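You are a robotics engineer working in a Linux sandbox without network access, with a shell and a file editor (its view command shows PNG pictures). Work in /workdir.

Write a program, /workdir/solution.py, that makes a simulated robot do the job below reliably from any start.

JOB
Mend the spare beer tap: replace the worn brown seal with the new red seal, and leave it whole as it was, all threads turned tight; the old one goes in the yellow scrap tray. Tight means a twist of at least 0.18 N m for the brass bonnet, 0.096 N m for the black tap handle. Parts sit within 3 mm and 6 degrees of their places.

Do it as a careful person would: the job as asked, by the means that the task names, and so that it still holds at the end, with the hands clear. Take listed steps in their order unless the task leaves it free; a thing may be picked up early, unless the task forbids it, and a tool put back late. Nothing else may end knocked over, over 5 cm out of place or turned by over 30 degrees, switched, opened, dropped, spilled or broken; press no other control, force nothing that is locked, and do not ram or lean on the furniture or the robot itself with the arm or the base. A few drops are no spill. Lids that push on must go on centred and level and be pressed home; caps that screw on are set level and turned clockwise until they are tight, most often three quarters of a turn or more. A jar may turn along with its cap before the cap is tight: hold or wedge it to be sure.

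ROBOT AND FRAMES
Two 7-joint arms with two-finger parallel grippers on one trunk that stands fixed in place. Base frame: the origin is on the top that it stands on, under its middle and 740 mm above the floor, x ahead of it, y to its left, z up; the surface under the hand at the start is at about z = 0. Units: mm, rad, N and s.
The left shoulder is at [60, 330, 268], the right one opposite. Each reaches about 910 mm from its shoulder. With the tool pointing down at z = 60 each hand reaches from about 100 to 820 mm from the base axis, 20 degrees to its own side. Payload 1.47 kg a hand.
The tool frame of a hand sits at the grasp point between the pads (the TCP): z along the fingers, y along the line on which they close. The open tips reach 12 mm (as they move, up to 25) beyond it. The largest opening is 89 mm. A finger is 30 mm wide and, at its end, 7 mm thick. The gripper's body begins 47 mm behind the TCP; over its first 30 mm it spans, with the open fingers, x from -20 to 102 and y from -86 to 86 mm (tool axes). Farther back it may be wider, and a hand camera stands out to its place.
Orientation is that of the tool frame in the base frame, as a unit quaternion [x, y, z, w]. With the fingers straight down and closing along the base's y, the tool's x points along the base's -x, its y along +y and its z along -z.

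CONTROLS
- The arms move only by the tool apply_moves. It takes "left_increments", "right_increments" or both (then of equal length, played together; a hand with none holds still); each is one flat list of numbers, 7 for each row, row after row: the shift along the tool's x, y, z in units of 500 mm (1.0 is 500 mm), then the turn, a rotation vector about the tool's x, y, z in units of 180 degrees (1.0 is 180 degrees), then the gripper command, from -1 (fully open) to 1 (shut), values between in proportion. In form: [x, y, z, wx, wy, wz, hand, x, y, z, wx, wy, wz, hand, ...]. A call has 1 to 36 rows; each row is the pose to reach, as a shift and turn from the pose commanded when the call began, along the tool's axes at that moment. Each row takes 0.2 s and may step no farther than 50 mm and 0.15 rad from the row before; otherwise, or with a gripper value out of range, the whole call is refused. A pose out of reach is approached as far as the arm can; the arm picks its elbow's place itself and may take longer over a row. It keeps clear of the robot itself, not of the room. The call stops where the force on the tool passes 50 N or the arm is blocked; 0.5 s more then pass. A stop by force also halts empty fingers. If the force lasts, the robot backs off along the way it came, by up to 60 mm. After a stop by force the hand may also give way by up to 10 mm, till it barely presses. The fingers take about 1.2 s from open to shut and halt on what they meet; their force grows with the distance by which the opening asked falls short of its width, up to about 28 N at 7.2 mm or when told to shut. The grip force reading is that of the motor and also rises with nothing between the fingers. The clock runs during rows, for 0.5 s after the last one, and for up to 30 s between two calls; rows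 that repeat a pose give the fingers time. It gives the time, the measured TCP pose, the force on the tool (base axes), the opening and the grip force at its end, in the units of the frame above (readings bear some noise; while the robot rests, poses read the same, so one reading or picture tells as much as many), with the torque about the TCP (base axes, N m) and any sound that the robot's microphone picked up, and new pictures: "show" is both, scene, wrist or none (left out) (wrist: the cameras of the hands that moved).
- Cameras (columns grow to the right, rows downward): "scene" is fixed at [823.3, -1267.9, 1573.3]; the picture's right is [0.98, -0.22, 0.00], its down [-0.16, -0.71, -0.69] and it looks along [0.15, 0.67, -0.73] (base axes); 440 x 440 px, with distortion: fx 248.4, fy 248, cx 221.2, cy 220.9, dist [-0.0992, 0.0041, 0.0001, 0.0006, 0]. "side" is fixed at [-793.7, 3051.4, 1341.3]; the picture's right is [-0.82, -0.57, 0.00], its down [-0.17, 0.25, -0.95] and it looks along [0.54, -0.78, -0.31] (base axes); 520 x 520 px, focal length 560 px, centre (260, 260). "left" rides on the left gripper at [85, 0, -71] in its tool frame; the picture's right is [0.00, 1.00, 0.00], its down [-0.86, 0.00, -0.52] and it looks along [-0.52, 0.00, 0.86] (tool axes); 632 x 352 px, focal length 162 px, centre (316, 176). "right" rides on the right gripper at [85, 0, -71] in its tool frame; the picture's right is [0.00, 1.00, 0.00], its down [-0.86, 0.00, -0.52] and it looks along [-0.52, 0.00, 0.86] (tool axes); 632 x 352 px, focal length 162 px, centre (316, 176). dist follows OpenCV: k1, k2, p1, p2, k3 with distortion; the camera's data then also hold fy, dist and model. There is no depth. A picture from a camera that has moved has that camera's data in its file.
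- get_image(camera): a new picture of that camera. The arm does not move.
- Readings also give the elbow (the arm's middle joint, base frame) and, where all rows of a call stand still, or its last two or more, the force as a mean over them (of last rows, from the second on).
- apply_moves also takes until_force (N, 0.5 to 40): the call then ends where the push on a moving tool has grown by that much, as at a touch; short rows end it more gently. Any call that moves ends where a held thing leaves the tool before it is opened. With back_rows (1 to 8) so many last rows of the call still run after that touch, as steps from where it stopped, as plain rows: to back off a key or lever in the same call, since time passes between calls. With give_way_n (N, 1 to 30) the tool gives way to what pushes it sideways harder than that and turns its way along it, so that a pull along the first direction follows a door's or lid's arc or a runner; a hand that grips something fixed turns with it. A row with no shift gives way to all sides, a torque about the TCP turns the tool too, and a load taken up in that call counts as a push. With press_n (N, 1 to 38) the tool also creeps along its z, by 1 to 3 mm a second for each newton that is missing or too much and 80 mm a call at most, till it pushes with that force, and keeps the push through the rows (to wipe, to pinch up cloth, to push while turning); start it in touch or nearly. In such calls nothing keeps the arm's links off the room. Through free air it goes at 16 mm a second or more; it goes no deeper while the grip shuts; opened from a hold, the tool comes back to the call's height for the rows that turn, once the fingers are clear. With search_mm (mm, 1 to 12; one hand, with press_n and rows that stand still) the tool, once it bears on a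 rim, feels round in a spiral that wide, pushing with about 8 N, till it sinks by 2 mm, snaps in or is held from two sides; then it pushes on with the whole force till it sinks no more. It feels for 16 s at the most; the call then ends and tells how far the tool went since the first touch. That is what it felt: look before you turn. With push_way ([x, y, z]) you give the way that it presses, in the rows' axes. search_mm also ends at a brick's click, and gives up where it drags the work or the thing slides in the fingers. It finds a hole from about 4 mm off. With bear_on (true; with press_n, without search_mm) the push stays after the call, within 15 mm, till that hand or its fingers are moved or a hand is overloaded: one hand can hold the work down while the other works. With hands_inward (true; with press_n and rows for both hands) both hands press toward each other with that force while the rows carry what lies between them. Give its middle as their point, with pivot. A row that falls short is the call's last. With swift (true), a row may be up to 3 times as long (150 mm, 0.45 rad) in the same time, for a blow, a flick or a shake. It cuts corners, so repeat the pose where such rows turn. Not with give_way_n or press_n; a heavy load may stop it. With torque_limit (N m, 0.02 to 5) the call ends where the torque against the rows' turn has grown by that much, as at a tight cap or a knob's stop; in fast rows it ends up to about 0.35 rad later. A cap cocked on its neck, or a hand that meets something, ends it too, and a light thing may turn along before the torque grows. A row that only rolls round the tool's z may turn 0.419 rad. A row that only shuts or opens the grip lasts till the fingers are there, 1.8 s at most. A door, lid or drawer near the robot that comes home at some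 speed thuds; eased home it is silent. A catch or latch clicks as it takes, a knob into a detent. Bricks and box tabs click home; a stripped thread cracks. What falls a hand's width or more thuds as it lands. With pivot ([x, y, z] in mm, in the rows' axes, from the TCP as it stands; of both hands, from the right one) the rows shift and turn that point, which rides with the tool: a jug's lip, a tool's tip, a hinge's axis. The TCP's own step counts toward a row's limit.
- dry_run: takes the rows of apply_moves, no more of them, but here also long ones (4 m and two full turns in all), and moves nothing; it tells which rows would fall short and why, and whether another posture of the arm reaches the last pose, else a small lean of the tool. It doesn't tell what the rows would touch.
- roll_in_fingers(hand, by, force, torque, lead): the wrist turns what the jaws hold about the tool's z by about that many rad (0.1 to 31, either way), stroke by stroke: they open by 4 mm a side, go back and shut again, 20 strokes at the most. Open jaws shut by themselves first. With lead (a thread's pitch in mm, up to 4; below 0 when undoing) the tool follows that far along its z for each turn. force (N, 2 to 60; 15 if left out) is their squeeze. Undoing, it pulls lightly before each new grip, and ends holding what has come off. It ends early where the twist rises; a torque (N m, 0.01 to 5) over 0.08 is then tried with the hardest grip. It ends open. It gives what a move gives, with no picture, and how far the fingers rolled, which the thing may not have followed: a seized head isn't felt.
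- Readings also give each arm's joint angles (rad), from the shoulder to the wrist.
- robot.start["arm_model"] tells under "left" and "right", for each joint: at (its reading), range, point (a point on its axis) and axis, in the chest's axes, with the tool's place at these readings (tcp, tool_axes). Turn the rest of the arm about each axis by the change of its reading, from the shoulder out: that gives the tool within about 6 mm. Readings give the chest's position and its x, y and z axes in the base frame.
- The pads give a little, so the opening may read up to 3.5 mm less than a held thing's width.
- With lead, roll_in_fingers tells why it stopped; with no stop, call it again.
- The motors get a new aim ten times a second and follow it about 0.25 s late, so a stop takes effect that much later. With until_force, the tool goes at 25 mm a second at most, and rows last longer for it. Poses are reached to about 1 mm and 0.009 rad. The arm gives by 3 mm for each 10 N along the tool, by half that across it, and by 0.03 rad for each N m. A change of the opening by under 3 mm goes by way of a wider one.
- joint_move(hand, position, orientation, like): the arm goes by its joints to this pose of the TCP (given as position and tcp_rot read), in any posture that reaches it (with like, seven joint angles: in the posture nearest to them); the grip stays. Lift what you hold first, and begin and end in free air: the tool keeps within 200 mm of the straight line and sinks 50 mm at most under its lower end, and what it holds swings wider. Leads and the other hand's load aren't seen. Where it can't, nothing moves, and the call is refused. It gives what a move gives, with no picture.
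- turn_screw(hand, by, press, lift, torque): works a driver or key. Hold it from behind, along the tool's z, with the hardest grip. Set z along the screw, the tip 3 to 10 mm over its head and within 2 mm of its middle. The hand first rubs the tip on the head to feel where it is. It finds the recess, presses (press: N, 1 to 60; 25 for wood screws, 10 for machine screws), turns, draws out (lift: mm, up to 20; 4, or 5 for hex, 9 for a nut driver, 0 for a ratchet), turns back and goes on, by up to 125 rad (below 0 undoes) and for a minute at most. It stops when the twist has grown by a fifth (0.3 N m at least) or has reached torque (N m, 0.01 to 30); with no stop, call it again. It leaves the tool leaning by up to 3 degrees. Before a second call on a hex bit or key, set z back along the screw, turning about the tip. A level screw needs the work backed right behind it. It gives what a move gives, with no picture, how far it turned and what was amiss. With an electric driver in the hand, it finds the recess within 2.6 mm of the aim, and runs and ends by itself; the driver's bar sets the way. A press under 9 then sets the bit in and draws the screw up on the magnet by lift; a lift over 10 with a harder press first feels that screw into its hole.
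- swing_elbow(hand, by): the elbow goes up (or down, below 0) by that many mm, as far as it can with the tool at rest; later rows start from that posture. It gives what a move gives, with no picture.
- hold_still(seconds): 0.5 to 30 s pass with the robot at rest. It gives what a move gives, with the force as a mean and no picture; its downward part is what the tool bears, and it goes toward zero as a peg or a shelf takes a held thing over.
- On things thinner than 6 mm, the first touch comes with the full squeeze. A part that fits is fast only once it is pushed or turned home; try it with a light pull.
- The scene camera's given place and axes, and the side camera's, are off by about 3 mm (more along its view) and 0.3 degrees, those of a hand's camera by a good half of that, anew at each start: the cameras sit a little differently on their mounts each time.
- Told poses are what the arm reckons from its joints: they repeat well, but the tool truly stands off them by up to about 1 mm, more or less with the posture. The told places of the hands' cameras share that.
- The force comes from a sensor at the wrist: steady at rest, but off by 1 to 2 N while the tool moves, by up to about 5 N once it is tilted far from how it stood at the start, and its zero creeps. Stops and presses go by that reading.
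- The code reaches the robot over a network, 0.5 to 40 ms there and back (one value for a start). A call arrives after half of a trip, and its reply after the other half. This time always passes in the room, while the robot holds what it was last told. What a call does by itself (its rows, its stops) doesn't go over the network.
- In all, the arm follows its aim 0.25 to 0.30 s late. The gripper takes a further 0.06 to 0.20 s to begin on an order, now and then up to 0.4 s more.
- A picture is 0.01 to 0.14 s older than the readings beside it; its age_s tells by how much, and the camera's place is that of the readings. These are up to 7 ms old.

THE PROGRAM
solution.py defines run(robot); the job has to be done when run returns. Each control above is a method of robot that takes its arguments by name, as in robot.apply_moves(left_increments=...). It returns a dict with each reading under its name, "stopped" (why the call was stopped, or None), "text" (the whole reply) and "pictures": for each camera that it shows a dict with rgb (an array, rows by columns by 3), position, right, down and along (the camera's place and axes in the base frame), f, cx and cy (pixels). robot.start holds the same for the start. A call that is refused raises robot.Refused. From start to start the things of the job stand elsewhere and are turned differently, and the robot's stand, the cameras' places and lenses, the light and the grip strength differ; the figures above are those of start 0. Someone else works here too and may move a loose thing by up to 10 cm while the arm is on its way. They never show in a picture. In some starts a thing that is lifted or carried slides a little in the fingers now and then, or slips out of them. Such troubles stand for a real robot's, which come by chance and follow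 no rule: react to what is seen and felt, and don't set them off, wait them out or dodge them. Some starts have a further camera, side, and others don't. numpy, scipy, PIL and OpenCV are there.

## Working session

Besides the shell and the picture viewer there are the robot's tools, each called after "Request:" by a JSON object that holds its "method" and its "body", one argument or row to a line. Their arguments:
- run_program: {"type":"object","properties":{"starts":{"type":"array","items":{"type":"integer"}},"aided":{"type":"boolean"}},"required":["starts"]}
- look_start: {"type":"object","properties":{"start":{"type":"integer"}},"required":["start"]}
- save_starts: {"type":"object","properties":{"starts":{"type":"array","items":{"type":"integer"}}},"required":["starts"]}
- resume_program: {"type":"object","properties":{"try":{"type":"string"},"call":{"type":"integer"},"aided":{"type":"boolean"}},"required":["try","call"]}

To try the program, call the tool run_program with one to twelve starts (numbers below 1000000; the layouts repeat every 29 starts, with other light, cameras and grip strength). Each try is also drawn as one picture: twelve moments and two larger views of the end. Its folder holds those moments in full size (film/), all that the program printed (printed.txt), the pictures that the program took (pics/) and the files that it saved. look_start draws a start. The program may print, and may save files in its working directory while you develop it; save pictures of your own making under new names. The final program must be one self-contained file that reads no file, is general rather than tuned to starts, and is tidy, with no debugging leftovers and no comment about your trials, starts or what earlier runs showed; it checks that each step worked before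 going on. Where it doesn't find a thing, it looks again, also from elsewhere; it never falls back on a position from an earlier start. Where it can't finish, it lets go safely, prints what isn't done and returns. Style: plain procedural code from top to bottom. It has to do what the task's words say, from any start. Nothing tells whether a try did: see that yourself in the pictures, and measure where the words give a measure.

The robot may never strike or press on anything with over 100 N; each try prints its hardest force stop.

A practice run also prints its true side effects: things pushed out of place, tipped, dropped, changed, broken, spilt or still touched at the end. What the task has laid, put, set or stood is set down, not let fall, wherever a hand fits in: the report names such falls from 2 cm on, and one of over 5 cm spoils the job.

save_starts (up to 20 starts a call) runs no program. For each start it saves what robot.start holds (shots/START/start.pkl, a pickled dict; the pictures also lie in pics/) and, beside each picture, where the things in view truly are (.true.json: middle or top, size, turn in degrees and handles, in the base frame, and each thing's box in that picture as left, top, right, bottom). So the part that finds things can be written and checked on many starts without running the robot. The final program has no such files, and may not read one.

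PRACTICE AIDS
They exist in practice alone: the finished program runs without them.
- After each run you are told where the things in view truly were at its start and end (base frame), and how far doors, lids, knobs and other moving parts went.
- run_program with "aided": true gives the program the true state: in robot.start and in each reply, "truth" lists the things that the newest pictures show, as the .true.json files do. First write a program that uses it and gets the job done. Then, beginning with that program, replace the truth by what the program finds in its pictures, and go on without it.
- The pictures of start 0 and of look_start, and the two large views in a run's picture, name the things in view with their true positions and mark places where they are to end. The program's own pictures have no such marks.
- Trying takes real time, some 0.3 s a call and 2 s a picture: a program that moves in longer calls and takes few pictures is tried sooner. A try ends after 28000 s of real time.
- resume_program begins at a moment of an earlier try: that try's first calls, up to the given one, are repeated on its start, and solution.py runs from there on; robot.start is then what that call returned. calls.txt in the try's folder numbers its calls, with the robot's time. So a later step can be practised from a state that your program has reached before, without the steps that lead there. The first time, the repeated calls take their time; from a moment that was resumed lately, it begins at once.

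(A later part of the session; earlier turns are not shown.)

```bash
    """The gripper at this opening as boxes in the tool frame: fingers, knuckles and body."""
    half = width / 2
    reach = FINGER_REACH - 13 * (width / FULL_OPENING) ** 3
    boxes = []
    for side in (1, -1):
        boxes += [((-15, 15), (side * half, side * (half + 7)), (reach - 15, reach)),
                  ((-15, 15), (side * half, side * (half + 13)), (reach - 36, reach - 15)),
                  ((-17, 17), (side * half, side * (half + 27)), (reach - 52, reach - 36)),
                  ((-19, 19), (side * min(half, 20), side * (half + 42)), (-47, reach - 52))]
    return boxes + [((-20, 20), (-half - 48, half + 48), (-77, -47)), ((-38, 38), (-66, 66), (-150, -77))]


def unhidden(view, hand):
    """Mask of the pixels that the hand's own gripper leaves free."""
    position, rotation = measured(hand)
    mask = np.ones(view.rgb.shape[:2], np.uint8)
    for box in gripper_boxes(opening(hand))[:-1]:
        corners = np.array(np.meshgrid(*box), float).reshape(3, -1).T
        pixels = project(view, position + rotation.apply(corners))
        cv2.fillConvexPoly(mask, cv2.convexHull(pixels.astype(np.int32)), 0)
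    mask[int(project(view, position + rotation.apply([38, 0, -52]))[1]):] = 0
    return ndimage.binary_erosion(mask, iterations=2, border_value=1)


def make_view(hand, picture):
    """A hand camera's picture, with its colours reckoned against those of the table top.

    light is the log of the brightness; red and blue are those channels' logs over the green one's.
    """
    view = SimpleNamespace(rgb=picture["rgb"], tool=measured(hand))
    view.axes = np.array([picture["right"], picture["down"], picture["along"]], float)
    view.position = np.array(picture["position"], float) + view.tool[1].apply(job.camera_shifts[hand])
    view.focal = np.array([picture["f"], picture.get("fy", picture["f"])])
    view.centre = np.array([picture["cx"], picture["cy"]]) - 0.5
    if picture.get("dist") is not None:
        lens = np.array([[view.focal[0], 0, view.centre[0]], [0, view.focal[1], view.centre[1]], [0, 0, 1]])
        view.rgb = cv2.undistort(view.rgb, lens, np.array(picture["dist"], float))
    view.free = unhidden(view, hand)

    logs = np.log(cv2.GaussianBlur(view.rgb.astype(np.float32), (0, 0), 0.7) + 8)
    colours = np.dstack([logs[..., 1], logs[..., 0] - logs[..., 1], logs[..., 2] - logs[..., 1]])
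    grid = np.mgrid[100:460:6, -300:300:6, 0:1].reshape(3, -1).T + [0, view.position[1], 0]
    pixels = project(view, grid)
    columns, rows = np.rint(pixels[marked(view.free, pixels)]).astype(int).T
    samples = colours[rows, columns]
    if hand in job.table_colours:
        samples = samples[np.abs(samples - job.table_colours[hand])[:, 1:].max(axis=1) < 0.1]
    if len(samples) > 100:
        job.table_colours[hand] = np.median(samples, axis=0)
    table_colour = job.table_colours.get(hand, np.median(colours[view.free], axis=0))
    view.light, view.red, view.blue = np.moveaxis(colours - table_colour, -1, 0)
    return view


def look(hand):
    return make_view(hand, job.robot.get_image(camera=hand)["pictures"][hand])


def coloured_like(view, thing):
    """Mask of the pixels that have this thing's colour."""
    light, red, blue = view.light, view.red, view.blue
    if thing == "table":
        mask = (light > -0.75) & (red > -0.08) & (red < 0.07) & (np.abs(blue) < 0.14)
    elif thing == "tray":
        mask = (blue < -0.4) & (red < 0.06) & (red > -0.15)
    elif thing == "handle":
        mask = (light < -0.7) & (red < 0.06) & (blue > -0.03)
    elif thing == "bonnet":
        mask = (red > 0.04) & (blue < -0.13)
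    elif thing == "washer":
        mask = (light > -0.35) & (red < -0.08) & (blue > 0.17)
    elif thing == "worn seal":
        mask = (light < -0.55) & (red > 0.0) & (red < 0.33) & (blue > -0.1)
    else:
        mask = (red > 0.3) & (blue > -0.1)
    return mask & view.free


E
cat > 40_map.py <<'E'
# ---------------------------------------------------------------- room to move

def map_cells():
    return np.stack(np.meshgrid(MAP_X, MAP_Y, indexing="ij"), axis=-1)


def cell_of(points):
    return (np.clip(np.rint((points[..., 0] - MAP_X[0]) / CELL).astype(int), 0, len(MAP_X) - 1),
            np.clip(np.rint((points[..., 1] - MAP_Y[0]) / CELL).astype(int), 0, len(MAP_Y) - 1))


def add_to_map(view):
    """Lower the map of heights wherever this view sees past a point to the bare table or the tray."""
    table = ndimage.median_filter(coloured_like(view, "table"), 3)
    low = ndimage.binary_closing(table | coloured_like(view, "tray") | coloured_like(view, "new seal"))
    cells = map_cells()
    near = apart(cells, view.position) < 1.4 * view.position[2]
    for level in MAP_LEVELS[MAP_LEVELS < view.position[2] - 60]:
        open_cells = near & (job.heights > level)
        pixels = project(view, np.c_[cells[open_cells], np.full(open_cells.sum(), level)])
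        clear = marked(low if level > TRAY_SIZE[2] else table, pixels)
        job.heights[open_cells] = np.where(clear, level, job.heights[open_cells])


def rods(skip):
    """The tap and the loose parts, but for one, as rods: (one end, other end, radius)."""
    def point(back, height):
        return at_height(job.axis + back * job.to_column, height)

    found = [(point(65, 0), point(65, 100), 24), (point(45, 85), point(-25, 85), 15),
             (point(38, 85), point(45, 85), 21), (point(-30, 84), point(-44, 70), 9),
             (point(-44, 70), point(-51, 38), 8), (point(0, 90), point(0, 116), 18),
             (point(0, 116), point(0, STEM_TOP), 6)]
    if "handle" in job.on_tap:
        found.append((point(0, STEM_TOP), point(0, 226), 15))
    for part, place in job.places.items():
        if part != skip:
            radius = PARTS[part]["width"] / 2 + (12 if part == "handle" else 2)
            found.append((place - radius * UP, place + (PARTS[part]["height"] - 8) * UP, radius))
    return found


def room_finder(part, place=None):
    """A function that tells how much room there is round points, with this part (at this place) left out."""
    cells = map_cells()
    heights = job.heights.copy()
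    from_column = cells - (job.axis + 65 * job.to_column)
    on_plate = np.maximum(np.abs(from_column @ job.to_column), np.abs(from_column @ (job.to_column[::-1] * [-1, 1])))
    heights[apart(cells, job.axis - 15 * job.to_column) < 45] = np.minimum(
        heights[apart(cells, job.axis - 15 * job.to_column) < 45], MAP_LEVELS[2])
    heights[on_plate < 58] = np.minimum(heights[on_plate < 58], MAP_LEVELS[1])
    heights[on_plate < 45] = MAP_LEVELS[1]
    if place is not None:
        heights[apart(cells, place) < PARTS[part]["width"] / 2 + 10] = 0
    distances = np.array([ndimage.distance_transform_edt(heights <= level) for level in MAP_LEVELS]) * CELL - CELL / 2
    obstacles = rods(part)

    def room(points):
        level = np.maximum(np.searchsorted(MAP_LEVELS, points[..., 2], "right") - 1, 0)
        least = np.where(points[..., 2] > TALLEST, 1e3, distances[(level, *cell_of(points))])
        for start, end, radius in obstacles:
            share = np.clip((points - start) @ (end - start) / ((end - start) @ (end - start)), 0, 1)
            least = np.minimum(least, np.linalg.norm(points - start - share[..., None] * (end - start), axis=-1) - radius)
        return least

    return room


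def hand_points(width):
    """Points all through the gripper, its camera and the wrist, in the tool frame."""
    boxes = gripper_boxes(width) + [((20, 104), (-42, 42), (-115, -47)), ((-48, 48), (-48, 48), (-290, -150))]
    clouds = []
    for box in boxes:
        spacing = 7 if box[2][1] > -20 else 17
        ticks = [np.linspace(low, high, int(abs(high - low) / spacing) + 2) for low, high in box]
        clouds.append(np.array(np.meshgrid(*ticks)).reshape(3, -1).T)
    return np.concatenate(clouds)


def room_for_hand(room, cloud, position, rotation):
    """The least room round the hand at a pose and on its way there."""
    points = rotation.apply(cloud)
    stations = np.linspace(position, lead_in(position, rotation), 4)
    return min(room(points + station).min() for station in stations)


def grip_position(part, foot, rotation):
    """Where the TCP must be to hold a standing part; a leaning hand takes it with a corner of its pads."""
    across, _, fingers = rotation.as_matrix().T
    if fingers[2] < -0.99:
        return foot + PARTS[part]["grip"] * UP
    low_side = -np.sign(across[2])
    corner = FINGER_REACH * fingers + 15 * low_side * across
    pinch = (FINGER_REACH - 4) * fingers + 10 * low_side * across
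    return at_height(foot - pinch, foot[2] + PARTS[part]["grip"] - FINGER_REACH - corner[2])


def ways_to_reach(hands, part, foot, room, leans=(0.0, 0.35, -0.35, 0.6, -0.6)):
    """Poses (hand, position, rotation) for gripping a part that stands here, the best first."""
    cloud = hand_points(PARTS[part]["width"] + FINGER_ROOM)
    cramped = []
    for size in sorted({abs(lean) for lean in leans}):
        for hand in hands:
            ways = []
            for lean in [lean for lean in leans if abs(lean) == size]:
                for turn in np.radians(np.arange(-150, 151, 15)):
                    rotation = pointing(easy_yaw(hand, foot) + turn, lean)
                    position = grip_position(part, foot, rotation)
                    spare = room_for_hand(room, cloud, position, rotation)
                    ways.append((min(spare, 25) - 2 * abs(turn), spare, position, rotation))
            for _, spare, position, rotation in sorted(ways, key=lambda way: -way[0]):
                if spare > 0 and posture(hand, position, rotation) is not None:
                    if spare > 5:
                        yield hand, position, rotation
                    else:
                        cramped.append((hand, position, rotation))
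    yield from cramped


def free_spots(part, hands):
    """Bare places near the tap where these hands can stand a part, the best first."""
    room = room_finder(part)
    spots = np.mgrid[-240:241:20, -300:301:20, 0:1].reshape(3, -1).T + at_height(job.axis, 0)
    merit = (np.minimum(room(spots + UP), 55) + 0.6 * np.minimum(room(spots + 80 * UP), 120)
             - 0.1 * apart(spots, job.axis) - 0.3 * np.maximum(220 - spots[:, 0], 0))
    if part == "handle":
        for place in [job.tray, *job.places.values()]:
            merit += 0.5 * np.minimum(apart(spots, place), 170)
    merit[room(spots + UP) < 30] = -np.inf
    while merit.max() > -np.inf:
        spot = spots[merit.argmax()]
        merit[merit.argmax()] = -np.inf
        if all(posture(hand, spot + shift + RING["grip"] * UP, pointing(easy_yaw(hand, spot))) is not None
               for hand in hands for shift in ([20, 20, 0], [20, -20, 0], [-20, 20, 0], [-20, -20, 0])):
            merit[apart(spots, spot) < 45] = -np.inf
            yield spot


E
cat > 50_find.py <<'E'
# ---------------------------------------------------------------- finding things

def spot_tap(views, around, span, step):
    """The place where the views best show a slim black handle over a brass bonnet, and how well (up to 1)."""
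    ticks = [np.arange(-reach, reach + step, step) for reach in span]
    places = np.array(np.meshgrid(*ticks, [0.0])).reshape(3, -1).T + at_height(around, 0)
    total, seen = np.zeros(len(places)), np.zeros(len(places))
    for view in views:
        black, brass = coloured_like(view, "handle"), coloured_like(view, "bonnet")
        brass = ndimage.binary_closing(brass, iterations=2)
        toward = at_height(view.position, 0) - places
        toward /= np.linalg.norm(toward, axis=1, keepdims=True) + 1e-9
        beside = np.cross(toward, UP)

        def share(mask, offsets):
            return np.mean([marked(mask, project(view, places + front * toward + side * beside + height * UP))
                            for front, side, height in offsets], axis=0)

        handle = [(0, side, height) for side in (-9, 0, 9) for height in (195, 210, 225)] + [(-7, 0, 230)]
        air = [(0, side, height) for side in (-22, 22) for height in (210, 228)] + [(-22, 0, 238)]
        bonnet = [(14, 0, 108), (14, 0, 118), (10, 10, 114), (10, -10, 114), (2, 14, 114), (2, -14, 114)]
        visible = share(view.free, handle + bonnet) > 0.9
        total += visible * (0.6 * share(black, handle) + 0.4 * share(brass, bonnet) - 0.4 * share(black, air))
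        seen += visible
    score = total / np.maximum(seen, 2)
    return places[score >= score.max() - 0.03].mean(axis=0)[:2] if step < 2 else places[score.argmax(), :2], score.max()


def spot_column(views):
    """The direction from the tap's stem to its dark column."""
    angles = np.radians(np.arange(0, 360, 2))
    ways = np.c_[np.cos(angles), np.sin(angles), np.zeros(len(angles))]
    tops = at_height(job.axis, 108) + 65 * ways[:, None] + 17 * ways[None, ::15]
    score = sum(marked(coloured_like(view, "handle"), project(view, tops)).mean(axis=1) for view in views)
    way = ways[score > 0.9 * score.max()].mean(axis=0)[:2]
    return way / np.linalg.norm(way)


def look_round(hand, place, turns=(-2.3, -0.8, 0.8, 2.3)):
    """Views from high over a place, with the hand turned to several sides."""
    for turn in turns:
        if travel(hand, at_height(place, 310), pointing(easy_yaw(hand, place) + turn)):
            yield look(hand)


def lookouts(near):
    """(hand, place) from which to search the table, the nearest to this place first."""
    places = [np.array([x, y]) for x in (220.0, 400.0) for y in np.arange(-600.0, 601.0, 200.0)]
    return [(nearer_hand(place), place) for place in sorted(places, key=lambda place: apart(place, near))]


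def nearer_hand(place):
    """The hand that works most easily over this place."""
    return min(HANDS, key=lambda hand: abs(apart(place, job.arms[hand]["point"][0]) - 430))


def find_tap():
    """Find the tap, choose the working hand and map the table round it. Returns the views taken."""
    views = [make_view(hand, job.reading["pictures"][hand]) if hand in job.reading["pictures"] else look(hand)
             for hand in HANDS]
    elsewhere = lookouts((measured("left")[0] + measured("right")[0]) / 2)
    while True:
        guess, score = spot_tap(views, (350, 0), (250, 750), 5)
        if score > 0.25:
            job.hand = nearer_hand(guess)
            close = list(look_round(job.hand, guess))
            views += close
            job.axis, score = spot_tap(close, guess, (45, 45), 1)
            if score > 0.6:
                break
        if not elsewhere:
            raise Unfinished("the tap was not found")
        views += look_round(*elsewhere.pop(0), turns=(-1.5, 1.5))
    job.to_column = spot_column(close)
    for view in views:
        add_to_map(view)
    return views[::-1]


def spot_tray(view):
    """The middle of the yellow tray's floor, if the view shows the whole tray."""
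    mask = ndimage.binary_closing(ndimage.binary_opening(coloured_like(view, "tray")), iterations=2)
    outlines, _ = cv2.findContours(mask.astype(np.uint8), cv2.RETR_EXTERNAL, cv2.CHAIN_APPROX_NONE)
    for outline in sorted(outlines, key=len, reverse=True)[:4]:
        rim = on_plane(view, outline[:, 0], TRAY_SIZE[2] - 4)[:, :2].astype(np.float32)
        middle, sides, _ = cv2.minAreaRect(rim)
        if (np.abs(np.sort(sides)[::-1] - TRAY_SIZE[:2]).max() < 16
                and cv2.contourArea(rim) > 0.55 * TRAY_SIZE[0] * TRAY_SIZE[1]):
            return at_height(middle, TRAY_FLOOR)
    return None


def spot_part(view, part, near):
    """Roughly where a view shows this part on the table (the likeliest such place), or None."""
    shape = PARTS[part]
    mask = coloured_like(view, part)
    ground = coloured_like(view, "table") | coloured_like(view, "tray")
    labels, count = ndimage.label(ndimage.binary_closing(mask, iterations=2) | mask)
    found = []
    for index in np.flatnonzero(np.bincount(labels.ravel())[1:] >= 8) + 1:
        blob = labels == index
        pixels = np.argwhere(blob)[:, ::-1]
        points = on_plane(view, pixels, shape["height"] / 2)
        middle, sides, _ = cv2.minAreaRect(points[:, :2].astype(np.float32))
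        if not (0.5 * shape["width"] < min(sides) and max(sides) < 1.6 * shape["width"] and 40 < middle[0] < 640):
            continue
        border = ndimage.binary_dilation(blob, iterations=5) & ~ndimage.binary_dilation(blob, iterations=3)
        if ground[border].mean() > 0.4:
            found.append(at_height(middle, 0))
    return min(found, key=lambda place: apart(place, near), default=None)


def search(name, spot, near, views=()):
    """Apply spot to the views, then to new ones from round a place and from elsewhere, till it finds the thing."""
    def fresh_views():
        yield from views
        yield from look_round(job.hand, near)
        yield from look_round(job.hand, job.axis)
        for hand, place in lookouts(near)[:8]:
            yield from look_round(hand, place, turns=(-1.5, 1.5))

    for view in fresh_views():
        found = spot(view)
        if found is not None:
            return found
    raise Unfinished(f"the {name} was not found")


E
cat > 60_fit.py <<'E'
E
cat > 70_work.py <<'E'
# ---------------------------------------------------------------- parts on the table

def set_down(hand, part, foot, position, rotation):
    """Lower the held part till it stands at foot and let go. Returns whether it got there."""
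    if not approach(hand, position, rotation, 16):
        return False
    if not move(hand, position + 6 * rotation.apply(UP), pace=1.2, until_force=2.5):
        return False
    release(hand)
    job.places[part] = foot
    move(hand, job.aims[hand][0] - 50 * rotation.apply(UP), pace=12)
    look(hand)
    return True


def stand_on_table(part):
    """Stand the part that the working hand holds on a free spot."""
    hand = job.hand
    room = room_finder(part)
    for _, spot in zip(range(6), free_spots(part, [hand])):
        for _, (_, position, rotation) in zip(range(2), ways_to_reach([hand], part, spot, room, leans=[0.0])):
            if set_down(hand, part, spot, position, rotation):
                return
    raise Unfinished(f"there is no free spot for the {part}")


def pick_up(part):
    """Take a part from the table, so that the working hand holds it upright and centred."""
    shape = PARTS[part]
    for _ in range(6):
        foot = job.places[part]
        for hand, position, rotation in ways_to_reach(sorted(HANDS, key=lambda hand: hand != job.hand), part, foot,
                                                      room_finder(part, foot)):
            set_jaws(hand, shape["width"] + FINGER_ROOM)
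            if approach(hand, position, rotation, 60):
                break
        else:
            raise Unfinished(f"the {part} is out of reach")
        job.places[part] = locate(look(hand), part, foot)
        if apart(job.places[part], foot) > 10:
            continue
        position = grip_position(part, job.places[part], rotation)
        fingers = rotation.apply(UP)
        clear = shape["height"] - shape["grip"] + FINGER_REACH + 6
        move(hand, position - clear * fingers, pace=8, rest=1)
        job.places[part] = locate(look(hand), part, foot)
        position = grip_position(part, job.places[part], rotation)
        move(hand, position - clear * fingers)
        if move(hand, position, pace=2, rest=1, until_force=2.5):
            rise(hand, 0.8)
        if not shut_on(hand, shape["width"]):
            release(hand)
            continue
        hold(hand, part)
        move(hand, position - 30 * fingers, pace=8)
        look(hand)
        if hand == job.hand and fingers[2] < -0.99:
            return
        lean = np.arcsin(rotation.as_matrix()[2, 0]) * -1
        room = room_finder(part)
        for _, spot in zip(range(12), free_spots(part, {hand, job.hand})):
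            way = next(ways_to_reach([hand], part, spot, room, leans=[lean]), None)
            if way and set_down(hand, part, spot, *way[1:]):
                break
        else:
            raise Unfinished(f"there is no free spot for the {part}")
    raise Setback(f"the {part} could not be picked up")


def lay_in_tray(part):
    hand = job.hand
    for _ in range(4):
        job.tray = search("scrap tray", spot_tray, job.tray)
        for _, position, rotation in ways_to_reach([hand], part, job.tray + 30 * UP, room_finder(part), leans=[0.0]):
            if set_down(hand, part, job.tray, position - 30 * UP, rotation):
                return
    raise Unfinished("the scrap tray is out of reach")


# ---------------------------------------------------------------- parts on the tap

def go_over_tap(height, turn=0.0):
    """Bring the working hand down the stem's axis to a height, turned clockwise from the wrist's middle."""
    hand = job.hand
    if not travel(hand, at_height(job.axis, height), pointing(easy_yaw(hand, job.axis))):
        raise Unfinished("the tap is out of reach")
    if turn:
        move(hand, roll=turn, roll_pace=0.3)
    move_to_height(hand, height, pace=25, rest=1)


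def side_on_turn():
    """The least turn from the wrist's middle at which the fingers stand to either side of the tap's body."""
    turn = easy_yaw(job.hand, job.axis) - np.arctan2(job.to_column[1], job.to_column[0])
    return (turn + np.pi / 2) % np.pi - np.pi / 2


def lower_round(part, turn=0.0):
    """Lower the open fingers round a part on the tap."""
    shape = PARTS[part]
    withdraw(job.hand)
    set_jaws(job.hand, shape["width"] + FINGER_ROOM)
    go_over_tap(shape["seat"] + shape["height"] + FINGER_REACH + 25, turn)
    look(job.hand)
    if move_to_height(job.hand, shape["seat"] + shape["grip"], pace=4, rest=1, until_force=4):
        raise Setback(f"the fingers met something on their way round the {part}")


def feel_axis(part):
    """Find the stem's axis exactly: gripping a screwed-on part draws the hand to its middle."""
    hand = job.hand
    closings, offsets = [], []
    for roll in (0, np.pi / 2, -np.pi, np.pi / 2):
        if roll:
            move(hand, roll=roll, roll_pace=0.4)
        if not shut_on(hand, PARTS[part]["width"]):
            release(hand)
            raise Setback(f"the {part} is not where it was seen")
        position, rotation = measured(hand)
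        closings.append(rotation.apply([0, 1, 0])[:2])
        offsets.append(closings[-1] @ position[:2])
        release(hand)
        job.axis = job.axis + np.linalg.lstsq(closings, offsets - np.dot(closings, job.axis), rcond=0.1)[0]
        move(hand, at_height(job.axis, job.aims[hand][0][2]))


def comes_away(hand):
    """Pull lightly at what the hand grips. If it is fast, ease off again."""
    before = tcp_height(hand)
    rise(hand, 3.0, pace=1.5, rest=1)
    if tcp_height(hand) - before > 1.6:
        return True
    rise(hand, -3.0)
    return False


def grip_anew(part, roll):
    """Open, roll the wrist and grip the part on the tap again."""
    hand = job.hand
    if job.grips[hand] == 1:
        release(hand)
    move(hand, roll=roll, roll_pace=0.4)
    if not shut_on(hand, PARTS[part]["width"]):
        release(hand)
        raise Setback(f"the fingers missed the {part}")


def unscrew(part):
    hand = job.hand
    lower_round(part)
    feel_axis(part)
    for stroke in range(9):
        grip_anew(part, STROKE if stroke else STROKE / 2)
        rise(hand, PITCH * STROKE / (2 * np.pi), roll=-STROKE)
        if comes_away(hand):
            return
    release(hand)
    raise Unfinished(f"the {part} does not come off")


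def take_off(part):
    """Take the topmost part off the tap."""
    hand, shape = job.hand, PARTS[part]
    if "twist" in shape:
        unscrew(part)
    else:
        lower_round(part, side_on_turn())
        if not shut_on(hand, shape["width"]):
            release(hand)
            raise Setback(f"the fingers missed the {part}")
    hold(hand, part)
    job.on_tap.remove(part)
    for _ in range(4):
        if not move_to_height(hand, STEM_TOP + shape["grip"] + 12, pace=3, until_force=10):
            look(hand)
            return
    raise Unfinished(f"the {part} sticks on the stem")


def lower_onto_stem(part, height):
    """Lower the held part over the stem till its foot rests at this height, feeling round where it catches."""
    hand = job.hand
    goal = height + PARTS[part]["grip"]
    start, rotation = job.aims[hand]
    nudges = [(0, 0), (0, 0), (1.2, 0), (-1.2, 0), (0, 1.2), (0, -1.2), (2.4, 0), (-2.4, 0),
              (1.5, 1.2), (-1.5, -1.2), (1.5, -1.2), (-1.5, 1.2)]
    for nudge in nudges:
        move(hand, at_height(start + rotation.apply([*nudge, 0]), job.aims[hand][0][2]))
        move_to_height(hand, goal - 3, pace=1.5, until_force=4)
        if tcp_height(hand) < goal + 1.5:
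            return
        rise(hand, 1.5)
    raise Setback(f"the {part} does not go down the stem")


def tighten(part):
    """Turn a seated part till its thread bears the twist asked for, twice running."""
    hand, shape = job.hand, PARTS[part]
    firm = 0
    for _ in range(10):
        if not shut_on(hand, shape["width"]):
            break
        before = job.aims[hand][1]
        stopped = move(hand, roll=0.8, roll_pace=0.025, torque_limit=shape["twist"])
        turned = (before.inv() * job.aims[hand][1]).magnitude()
        move(hand, roll=0.05, roll_pace=0.025)
        look(hand)
        firm = firm + 1 if stopped else 0
        release(hand)
        if firm == 2:
            return
        move(hand, at_height(job.axis, shape["seat"] + shape["grip"]), roll=0 if stopped else -turned)
    raise Unfinished(f"the {part} does not come tight")


def screw_on(part):
    hand, shape = job.hand, PARTS[part]
    lead = PITCH * STROKE / (2 * np.pi)
    rise(hand, -1.2)
    for stroke in range(7):
        seated = rise(hand, -lead, roll=STROKE, torque_limit=0.4 * shape["twist"])
        if stroke == 0:
            rise(hand, 1.2)
            if comes_away(hand):
                raise Setback(f"the {part}'s thread did not take")
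            job.held[hand] = None
            job.on_tap.append(part)
        if seated:
            break
        release(hand)
        move(hand, at_height(job.axis, job.aims[hand][0][2]))
        grip_anew(part, -STROKE)
    release(hand)
    lower_round(part)
    tighten(part)


def put_on(part):
    """Put the held part on the tap."""
    hand, shape = job.hand, PARTS[part]
    threaded = "twist" in shape
    go_over_tap(STEM_TOP + shape["grip"] + 25, -STROKE / 2 if threaded else side_on_turn())
    look(hand)
    move_to_height(hand, STEM_TOP + shape["grip"] + 5, pace=4, until_force=3)
    lower_onto_stem(part, shape["seat"] + THREAD_LENGTH * threaded)
    if threaded:
        screw_on(part)
    else:
        release(hand)
        job.on_tap.append(part)
    rise(hand, 45, pace=12)
    look(hand)


# ---------------------------------------------------------------- the job

def carry_out(part, deliver):
    """Get a part into the working hand and deliver it, trying again after a setback."""
    for _ in range(1):
        try:
            if part in job.on_tap:
                take_off(part)
            else:
                pick_up(part)
            return deliver(part)
        except Setback as setback:
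            print(f"Trying again: {setback}.")
    raise Unfinished(f"too many tries with the {part}")


def begin(robot):
    job.robot, job.reading = robot, robot.start
    job.arms = {hand: {key: np.array(value) for key, value in robot.start["arm_model"][hand].items()}
                for hand in HANDS}
    job.chest = np.array(robot.start["chest position"], float)
    job.aims = {hand: measured(hand) for hand in HANDS}
    job.grips = {hand: float(np.clip(1 - 2 * opening(hand) / FULL_OPENING, -1, 1)) for hand in HANDS}
    job.held = {hand: None for hand in HANDS}
    job.aside = set()
    job.camera_shifts = {hand: np.zeros(3) for hand in HANDS}
    job.table_colours = {}
    job.heights = np.full((len(MAP_X), len(MAP_Y)), TALLEST)
    job.on_tap = ["worn seal", "washer", "bonnet", "handle"]
    job.places = {}


def run(robot):
    begin(robot)
    steps = [("handle", stand_on_table), ("bonnet", stand_on_table), ("washer", stand_on_table),
             ("worn seal", lay_in_tray), ("new seal", put_on), ("washer", put_on), ("bonnet", put_on),
             ("handle", put_on)]
    try:
        views = find_tap()
        job.tray = search("scrap tray", spot_tray, job.axis, views)
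        job.places["new seal"] = search("new seal", lambda view: spot_part(view, "new seal", job.axis), job.axis, views)
        for part, deliver in steps:
            carry_out(part, deliver)
    except (Unfinished, Setback) as reason:
        print(f"Not finished: {reason}.")
        job.held[job.hand] = None
        list(look_round(job.hand, measured(job.hand)[0]))
    withdraw(job.hand)
E
cd /workdir && cat > dev/trace.py <<'E'


# ======== development wrapper ========
import sys as _sys, pickle as _pk, time as _time
_NAMES={'new red seal':'new seal','worn brown seal':'worn seal','white lever washer':'washer','brass bonnet':'bonnet','black tap handle':'handle','scrap tray':'tray'}
_D={'n':0,'truth':{},'pics':[]}
def _where():
    f=_sys._getframe(2);names=[];part=None
    while f and f.f_code.co_name!='run':
        names.append(f.f_code.co_name)
        if part is None and isinstance(f.f_locals.get('part'),str):part=f.f_locals['part']
        f=f.f_back
    return [n for n in names[::-1] if n not in('move','carry_out','rise','move_to_height','<listcomp>','<lambda>','<genexpr>')],part
class _Spy:
    def __init__(s,r): s._r=r;s.start=r.start;s.Refused=r.Refused;s.log=open('trace.txt','w')
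    def __getattr__(s,name):
        fn=getattr(s._r,name)
        def w(**k):
            names,part=_where();tag=f"{part}:{'/'.join(names[-3:])}"
            try: r=fn(**k)
            except s.Refused as e:
                print('  REFUSED',name,tag,str(e)[:200],file=s.log,flush=True);raise
            _D['n']+=1
            h=k.get('hand') or k.get('camera') or ('left' if 'left_increments' in k else 'right')
            if name=='get_image':
                T={_NAMES[t['name']]:t for t in r.get('truth') or [] if t['name'] in _NAMES};_D['truth'].update(T)
                p=dict(r['pictures'][h]);p['rgb']=cv2.imencode('.png',p['rgb'])[1]
                _pk.dump(dict(n=_D['n'],names=names,part=part,hand=h,pic=p,truth=T,reading={a:b for a,b in job.reading.items() if a not in('pictures','truth','arm_model')},held=job.held[h],axis=getattr(job,'axis',None),places=_pk.loads(_pk.dumps(job.places)),shift=job.camera_shifts.get(h)),s.__dict__.setdefault('pf',None) or s.__dict__.__setitem__('pf',open('views.pkl','wb')) or s.pf);s.pf.flush()
                t=T.get(part);extra=''
                if t:
                    P,R=measured(h);extra=f"true {t['centre']} yaw {t['yaw']} tilt {t['tilt']} in tool {np.round(R.inv().apply(np.array(t['centre'])-P),1)}"
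                print(_D['n'],'PIC',h[0],tag,extra,file=s.log,flush=True)
            elif name=='dry_run': print(_D['n'],'DRY',tag,r['text'][:150].replace('\n',' | '),file=s.log,flush=True)
            else:
                e=(Rotation.from_quat(r[h+'_tcp_rot'])*Rotation.from_quat([0,1,0,0]).inv()).as_euler('xyz',degrees=True)
                ex=[x for x in r['text'].split('\n') if not x.startswith(('time','left_','right_','chest','head pan','left joints','right joints','stop'))]
                st=(r['stopped'] or '');st='TOUCH' if 'as much as was asked' in st else 'TORQUE' if 'torque grew' in st else st
                print(_D['n'],r['time'],h[0],tag,r[h+'_position'],f"e {e[1]:.1f} {e[2]:.1f}",'F',r[h+'_wrist_force'],'Mz',r[h+'_moment'][2],'op',r[h+'_opening'],r[h+'_finger_force'],st,ex or '',file=s.log,flush=True)
            return r
        return w
_run=run
def run(robot):
    np.set_printoptions(suppress=True,precision=2)
    spy=_Spy(robot);_D['spy']=spy
    import builtins
    def _p(*a,**k):
        builtins.print(*a,**k)
        if 'file' not in k: builtins.print('#####',*a,file=spy.log,flush=True)
    globals()['print']=_p
    t=_time.process_time()
    _run(spy)
    print('cpu',round(_time.process_time()-t),file=spy.log,flush=True)
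E
cat > dev/aid.py <<'E'
def locate(view,part,near):
    t=_D['truth'][part];return at_height(t['centre'],0)
_stand=stand_on_table
def stand_on_table(part):
    _stand(part);hand=job.hand;spot=job.places[part];room=room_finder(part,spot);sh=PARTS[part]
    low=sh['height']+FINGER_REACH+6
    for turn in (-2.1,0,2.1):
        R=pointing(easy_yaw(hand,spot)+turn)
        if room_for_hand(room,hand_points(40),at_height(spot,low),R)>8 and approach(hand,at_height(spot,low),R,45):
            calib(hand,part);move_to_height(hand,low,pace=8,rest=1);calib(hand,part)
def calib(hand,part): look(hand)
E
cat > dev/off.py <<'E'
import sys,glob,pickle,json,time,types
import numpy as np,cv2
sys.path.insert(0,'/workdir/dev')
from mont import mont
sol=types.ModuleType('sol')
exec(compile(''.join(open(f).read() for f in sorted(glob.glob('/workdir/src/*.py'))),'sol','exec'),sol.__dict__)
job=sol.job
np.set_printoptions(suppress=True,precision=2,linewidth=200)
def truth(s):
    th={}
    for f in glob.glob(f'/workdir/shots/{s}/pics/*.true.json'):
        for t in json.load(open(f))['things']: th[t['name']]=t
    return th
def start(s):
    st=pickle.load(open(f'/workdir/shots/{s}/start.pkl','rb'));sol.begin(types.SimpleNamespace(start=st));return st
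def records(d):
    out=[]
    with open(d+'/views.pkl','rb') as f:
        while True:
            try: r=pickle.load(f)
            except Exception: break
            out.append(r)
    return out
def view_of(r):
    job.reading=r['reading'];p=dict(r['pic']);p['rgb']=cv2.imdecode(p['rgb'],1);return sol.make_view(r['hand'],p)
E
cat > dev/t4.py <<'E'
from off import *
ims=[]
for s in range(29):
    st=start(s);th=truth(s);t=time.time()
    V=[sol.make_view(h,st['pictures'][h]) for h in sol.HANDS]
    g,sc=sol.spot_tap(V,(350,0),(250,750),5);c=np.array(th['brass bonnet']['centre'][:2]);job.axis=c;job.to_column=np.array([1.,0])
    tr=[sol.spot_tray(v) for v in V];se=[sol.spot_part(v,'new seal',c) for v in V]
    for v in V: sol.add_to_map(v)
    job.hand=sol.nearer_hand(c);job.tray=np.array(th['scrap tray']['top']);foot=sol.at_height(th['new red seal']['centre'],0);job.places['new seal']=foot;job.on_tap=[]
    for p in('handle','bonnet','washer'): job.places[p]=next(sol.free_spots(p,[job.hand]))
    w=next(sol.ways_to_reach(sorted(sol.HANDS,key=lambda h:h!=job.hand),'new seal',foot,sol.room_finder('new seal',foot)),None)
    w2=next(sol.ways_to_reach([job.hand],'worn seal',job.tray+30*sol.UP,sol.room_finder('worn seal'),[0.]),None)
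    print(s,job.hand[0],g-c,round(sc,2),[None if x is None else round(sol.apart(x,job.tray)) for x in tr],[None if x is None else round(sol.apart(x,foot)) for x in se],[tuple((job.places[p][:2]-c).astype(int).tolist()) for p in('handle','bonnet','washer')],w and (w[0][0],round(w[2].apply([0,0,1])[2],2).item()),bool(w2),round(time.time()-t,1))
    if s in(4,17,12,15): ims.append(cv2.applyColorMap((np.sqrt(job.heights/270)*255).astype(np.uint8),cv2.COLORMAP_VIRIDIS)[:,40:380,::-1].copy())
mont(ims,2,'/workdir/view/a.png',1.6)
E
cd dev && python3 t4.py
```

```text
0 r [0. 0.] 0.93 [0, 3] [4, 3] [(60, -140), (-20, 140), (160, 120)] ('r', -1.0) True 0.5
1 r [0. 0.] 0.81 [4, 3] [7, 2] [(-120, 100), (40, 140), (60, -140)] ('r', -1.0) True 0.5
2 l [0. 5.] 0.75 [6, 5] [3, 2] [(60, 260), (200, 160), (60, -120)] ('l', -1.0) True 0.5
3 r [-5.  5.] 0.72 [3, 2] [3, 2] [(60, -120), (200, 120), (-60, 180)] ('r', -1.0) True 0.5
4 l [ 0. -5.] 0.78 [10, 11] [None, 4] [(100, 200), (-40, 140), (240, 180)] ('l', -1.0) False 0.5
5 l [0. 0.] 0.84 [4, 1] [2, 1] [(-100, 160), (40, 200), (60, -140)] ('l', -1.0) True 0.6
6 l [0. 0.] 0.61 [1, 3] [1, 3] [(200, 160), (80, 240), (-20, 100)] ('l', -1.0) True 0.7
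7 r [0. 0.] 0.75 [2, 1] [3, 1] [(60, -140), (0, 160), (-120, 120)] ('r', -1.0) True 0.6
8 r [ 0. -5.] 0.84 [12, 1] [5, 2] [(60, -120), (-20, 140), (40, -280)] ('r', -1.0) True 0.5
9 l [ 5. -5.] 0.78 [6, 5] [3, 5] [(160, 140), (60, -120), (40, -280)] ('l', -1.0) True 1.2
10 r [0. 0.] 0.75 [4, 9] [1, 3] [(140, 140), (-100, 160), (20, 220)] None True 1.2
11 r [0. 0.] 0.7 [4, 3] [4, 6] [(60, -140), (-100, 120), (20, 240)] ('r', -1.0) True 0.6
12 r [5. 5.] 0.81 [8, 5] [2, 5] [(240, 100), (80, 280), (60, -120)] ('l', -1.0) True 0.8
13 l [-5.  0.] 0.78 [5, 1] [3, 5] [(180, 180), (40, -120), (60, 240)] ('l', -1.0) True 0.6
14 l [ 5. -5.] 0.81 [None, 3] [4, 1] [(40, 160), (200, 160), (120, 280)] ('r', -1.0) True 0.6
15 l [0. 0.] 0.93 [4, None] [1, None] [(140, 140), (0, 200), (60, -120)] ('l', -1.0) True 0.6
16 l [0. 0.] 0.84 [1, 2] [5, 4] [(200, 140), (100, 280), (-140, 0)] ('l', -1.0) True 0.7
17 r [5. 5.] 0.64 [2, 5] [3, None] [(40, 140), (200, 120), (-80, 100)] None True 1.2
18 r [5. 5.] 0.71 [4, None] [3, 4] [(120, 140), (0, 220), (240, 220)] ('r', -1.0) True 0.6
19 l [0. 0.] 0.91 [36, 4] [3, 2] [(60, -120), (180, 160), (0, 120)] ('l', -1.0) False 0.5
20 l [0. 0.] 0.77 [1, 3] [3, 1] [(-100, 100), (0, 220), (140, 260)] ('l', -1.0) True 0.5
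21 r [0. 0.] 0.78 [6, 9] [3, 6] [(200, 120), (-100, 120), (100, 240)] ('r', -1.0) True 0.5
22 l [0. 0.] 0.66 [8, 7] [2, 4] [(220, 160), (-80, 120), (60, -120)] ('l', -0.94) True 0.7
23 r [0. 5.] 0.67 [6, 3] [1, 4] [(20, -300), (-100, 140), (20, 180)] ('r', -1.0) True 0.5
24 r [0. 0.] 0.78 [2, 5] [2, 4] [(-40, 180), (100, 220), (220, 100)] ('r', -1.0) True 0.5
25 r [0. 0.] 0.84 [4, 2] [2, None] [(140, 160), (60, 100), (-120, 80)] None True 1.3
26 l [0. 0.] 0.87 [5, 1] [6, None] [(160, 140), (120, 260), (-80, 100)] ('l', -0.94) True 1.2
27 l [0. 0.] 0.84 [2, 0] [3, 1] [(100, 140), (60, -140), (60, -260)] ('l', -1.0) True 0.5
28 r [0. 5.] 0.74 [1, 5] [4, 3] [(180, 120), (-120, 100), (60, -120)] ('r', -1.0) True 0.5
```

View /workdir/view/a.png

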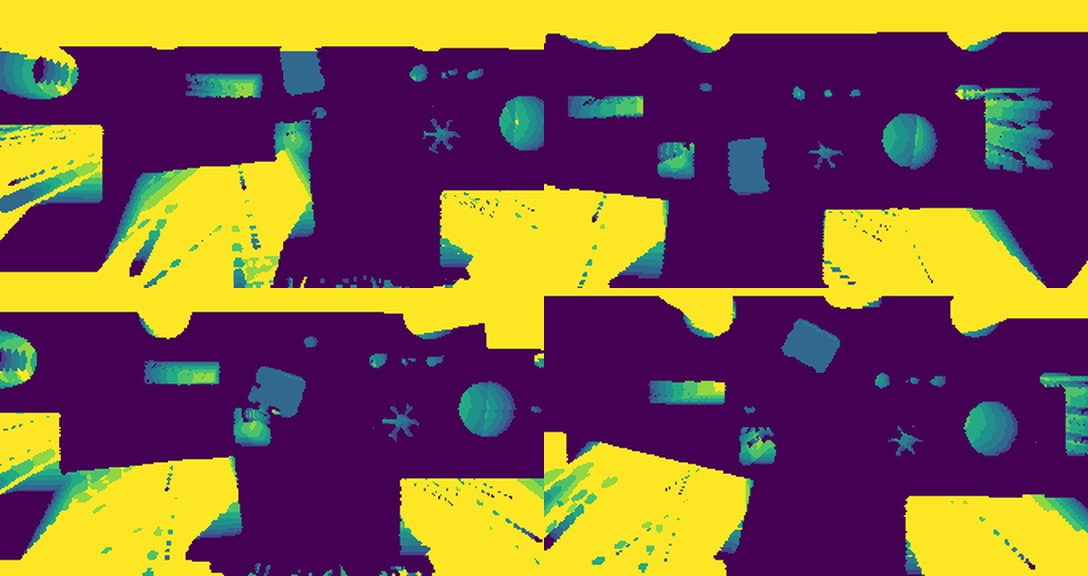

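```bash
cd /workdir && ls -la . src dev runs && wc -l src/*.py dev/*.py
```

```text
.:
total 44
drwxr-xr-x  9 agent agent 4096 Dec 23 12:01 .
drwxr-xr-x 22 root  root  4096 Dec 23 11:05 ..
drwxr-xr-x  2 agent agent 4096 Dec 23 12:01 dev
drwxr-xr-x  2 agent agent 4096 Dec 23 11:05 pics
drwxr-xr-x 11 agent agent 4096 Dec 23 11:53 runs
drwxr-xr-x 31 agent agent 4096 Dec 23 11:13 shots
-rw-r--r--  1 agent agent 7143 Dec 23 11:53 solution.py
drwxr-xr-x  2 agent agent 4096 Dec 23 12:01 src
drwxr-xr-x  3 agent agent 4096 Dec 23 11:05 start0
drwxr-xr-x  2 agent agent 4096 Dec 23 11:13 view

dev:
total 92
drwxr-xr-x 2 agent agent 4096 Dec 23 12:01 .
drwxr-xr-x 9 agent agent 4096 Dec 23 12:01 ..
-rw-r--r-- 1 agent agent  573 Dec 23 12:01 aid.py
-rw-r--r-- 1 agent agent  948 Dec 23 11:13 e1.py
-rw-r--r-- 1 agent agent  638 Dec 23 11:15 e2.py
-rw-r--r-- 1 agent agent  976 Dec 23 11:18 e3.py
-rw-r--r-- 1 agent agent 1195 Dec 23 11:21 e4.py
-rw-r--r-- 1 agent agent 1260 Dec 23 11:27 e5.py
-rw-r--r-- 1 agent agent 1795 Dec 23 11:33 e6.py
-rw-r--r-- 1 agent agent  829 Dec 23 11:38 e7.py
-rw-r--r-- 1 agent agent 1282 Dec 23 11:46 e8.py
-rw-r--r-- 1 agent agent 1984 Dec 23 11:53 e9.py
-rw-r--r-- 1 agent agent 5159 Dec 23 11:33 lib.py
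-rw-r--r-- 1 agent agent  722 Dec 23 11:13 mont.py
-rw-r--r-- 1 agent agent  956 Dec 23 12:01 off.py
-rw-r--r-- 1 agent agent  919 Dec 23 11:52 ov.py
-rw-r--r-- 1 agent agent  634 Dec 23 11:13 summ.py
-rw-r--r-- 1 agent agent  582 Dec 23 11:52 t1.py
-rw-r--r-- 1 agent agent 1939 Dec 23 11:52 t2.py
-rw-r--r-- 1 agent agent 1230 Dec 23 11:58 t3.py
-rw-r--r-- 1 agent agent 1428 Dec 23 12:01 t4.py
-rw-r--r-- 1 agent agent 3310 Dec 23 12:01 trace.py

runs:
total 44
drwxr-xr-x 11 agent agent 4096 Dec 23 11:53 .
drwxr-xr-x  9 agent agent 4096 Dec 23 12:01 ..
drwxr-xr-x  4 agent agent 4096 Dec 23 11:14 003_start24
drwxr-xr-x  4 agent agent 4096 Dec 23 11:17 004_start24
drwxr-xr-x  4 agent agent 4096 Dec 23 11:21 005_start24
drwxr-xr-x  4 agent agent 4096 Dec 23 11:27 006_start24
drwxr-xr-x  4 agent agent 4096 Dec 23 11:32 007_start24
drwxr-xr-x  4 agent agent 4096 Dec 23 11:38 008_start24
drwxr-xr-x  4 agent agent 4096 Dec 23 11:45 009_start24
drwxr-xr-x  4 agent agent 4096 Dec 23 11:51 010_start24
drwxr-xr-x  4 agent agent 4096 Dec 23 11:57 011_start24

src:
total 60
drwxr-xr-x 2 agent agent  4096 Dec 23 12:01 .
drwxr-xr-x 9 agent agent  4096 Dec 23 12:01 ..
-rw-r--r-- 1 agent agent  2124 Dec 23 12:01 10_head.py
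-rw-r--r-- 1 agent agent  8403 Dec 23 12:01 20_arm.py
-rw-r--r-- 1 agent agent  4980 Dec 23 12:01 30_see.py
-rw-r--r-- 1 agent agent  6945 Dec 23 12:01 40_map.py
-rw-r--r-- 1 agent agent  6234 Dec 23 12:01 50_find.py
-rw-r--r-- 1 agent agent     0 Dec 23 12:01 60_fit.py
-rw-r--r-- 1 agent agent 11645 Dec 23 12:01 70_work.py
   58 src/10_head.py
  215 src/20_arm.py
  102 src/30_see.py
  138 src/40_map.py
  128 src/50_find.py
    0 src/60_fit.py
  302 src/70_work.py
   11 dev/aid.py
   17 dev/e1.py
   14 dev/e2.py
   22 dev/e3.py
   26 dev/e4.py
   24 dev/e5.py
   23 dev/e6.py
   12 dev/e7.py
   22 dev/e8.py
   27 dev/e9.py
   91 dev/lib.py
   13 dev/mont.py
   25 dev/off.py
   16 dev/ov.py
   11 dev/summ.py
    8 dev/t1.py
   32 dev/t2.py
   18 dev/t3.py
   15 dev/t4.py
   52 dev/trace.py
 1422 total
```

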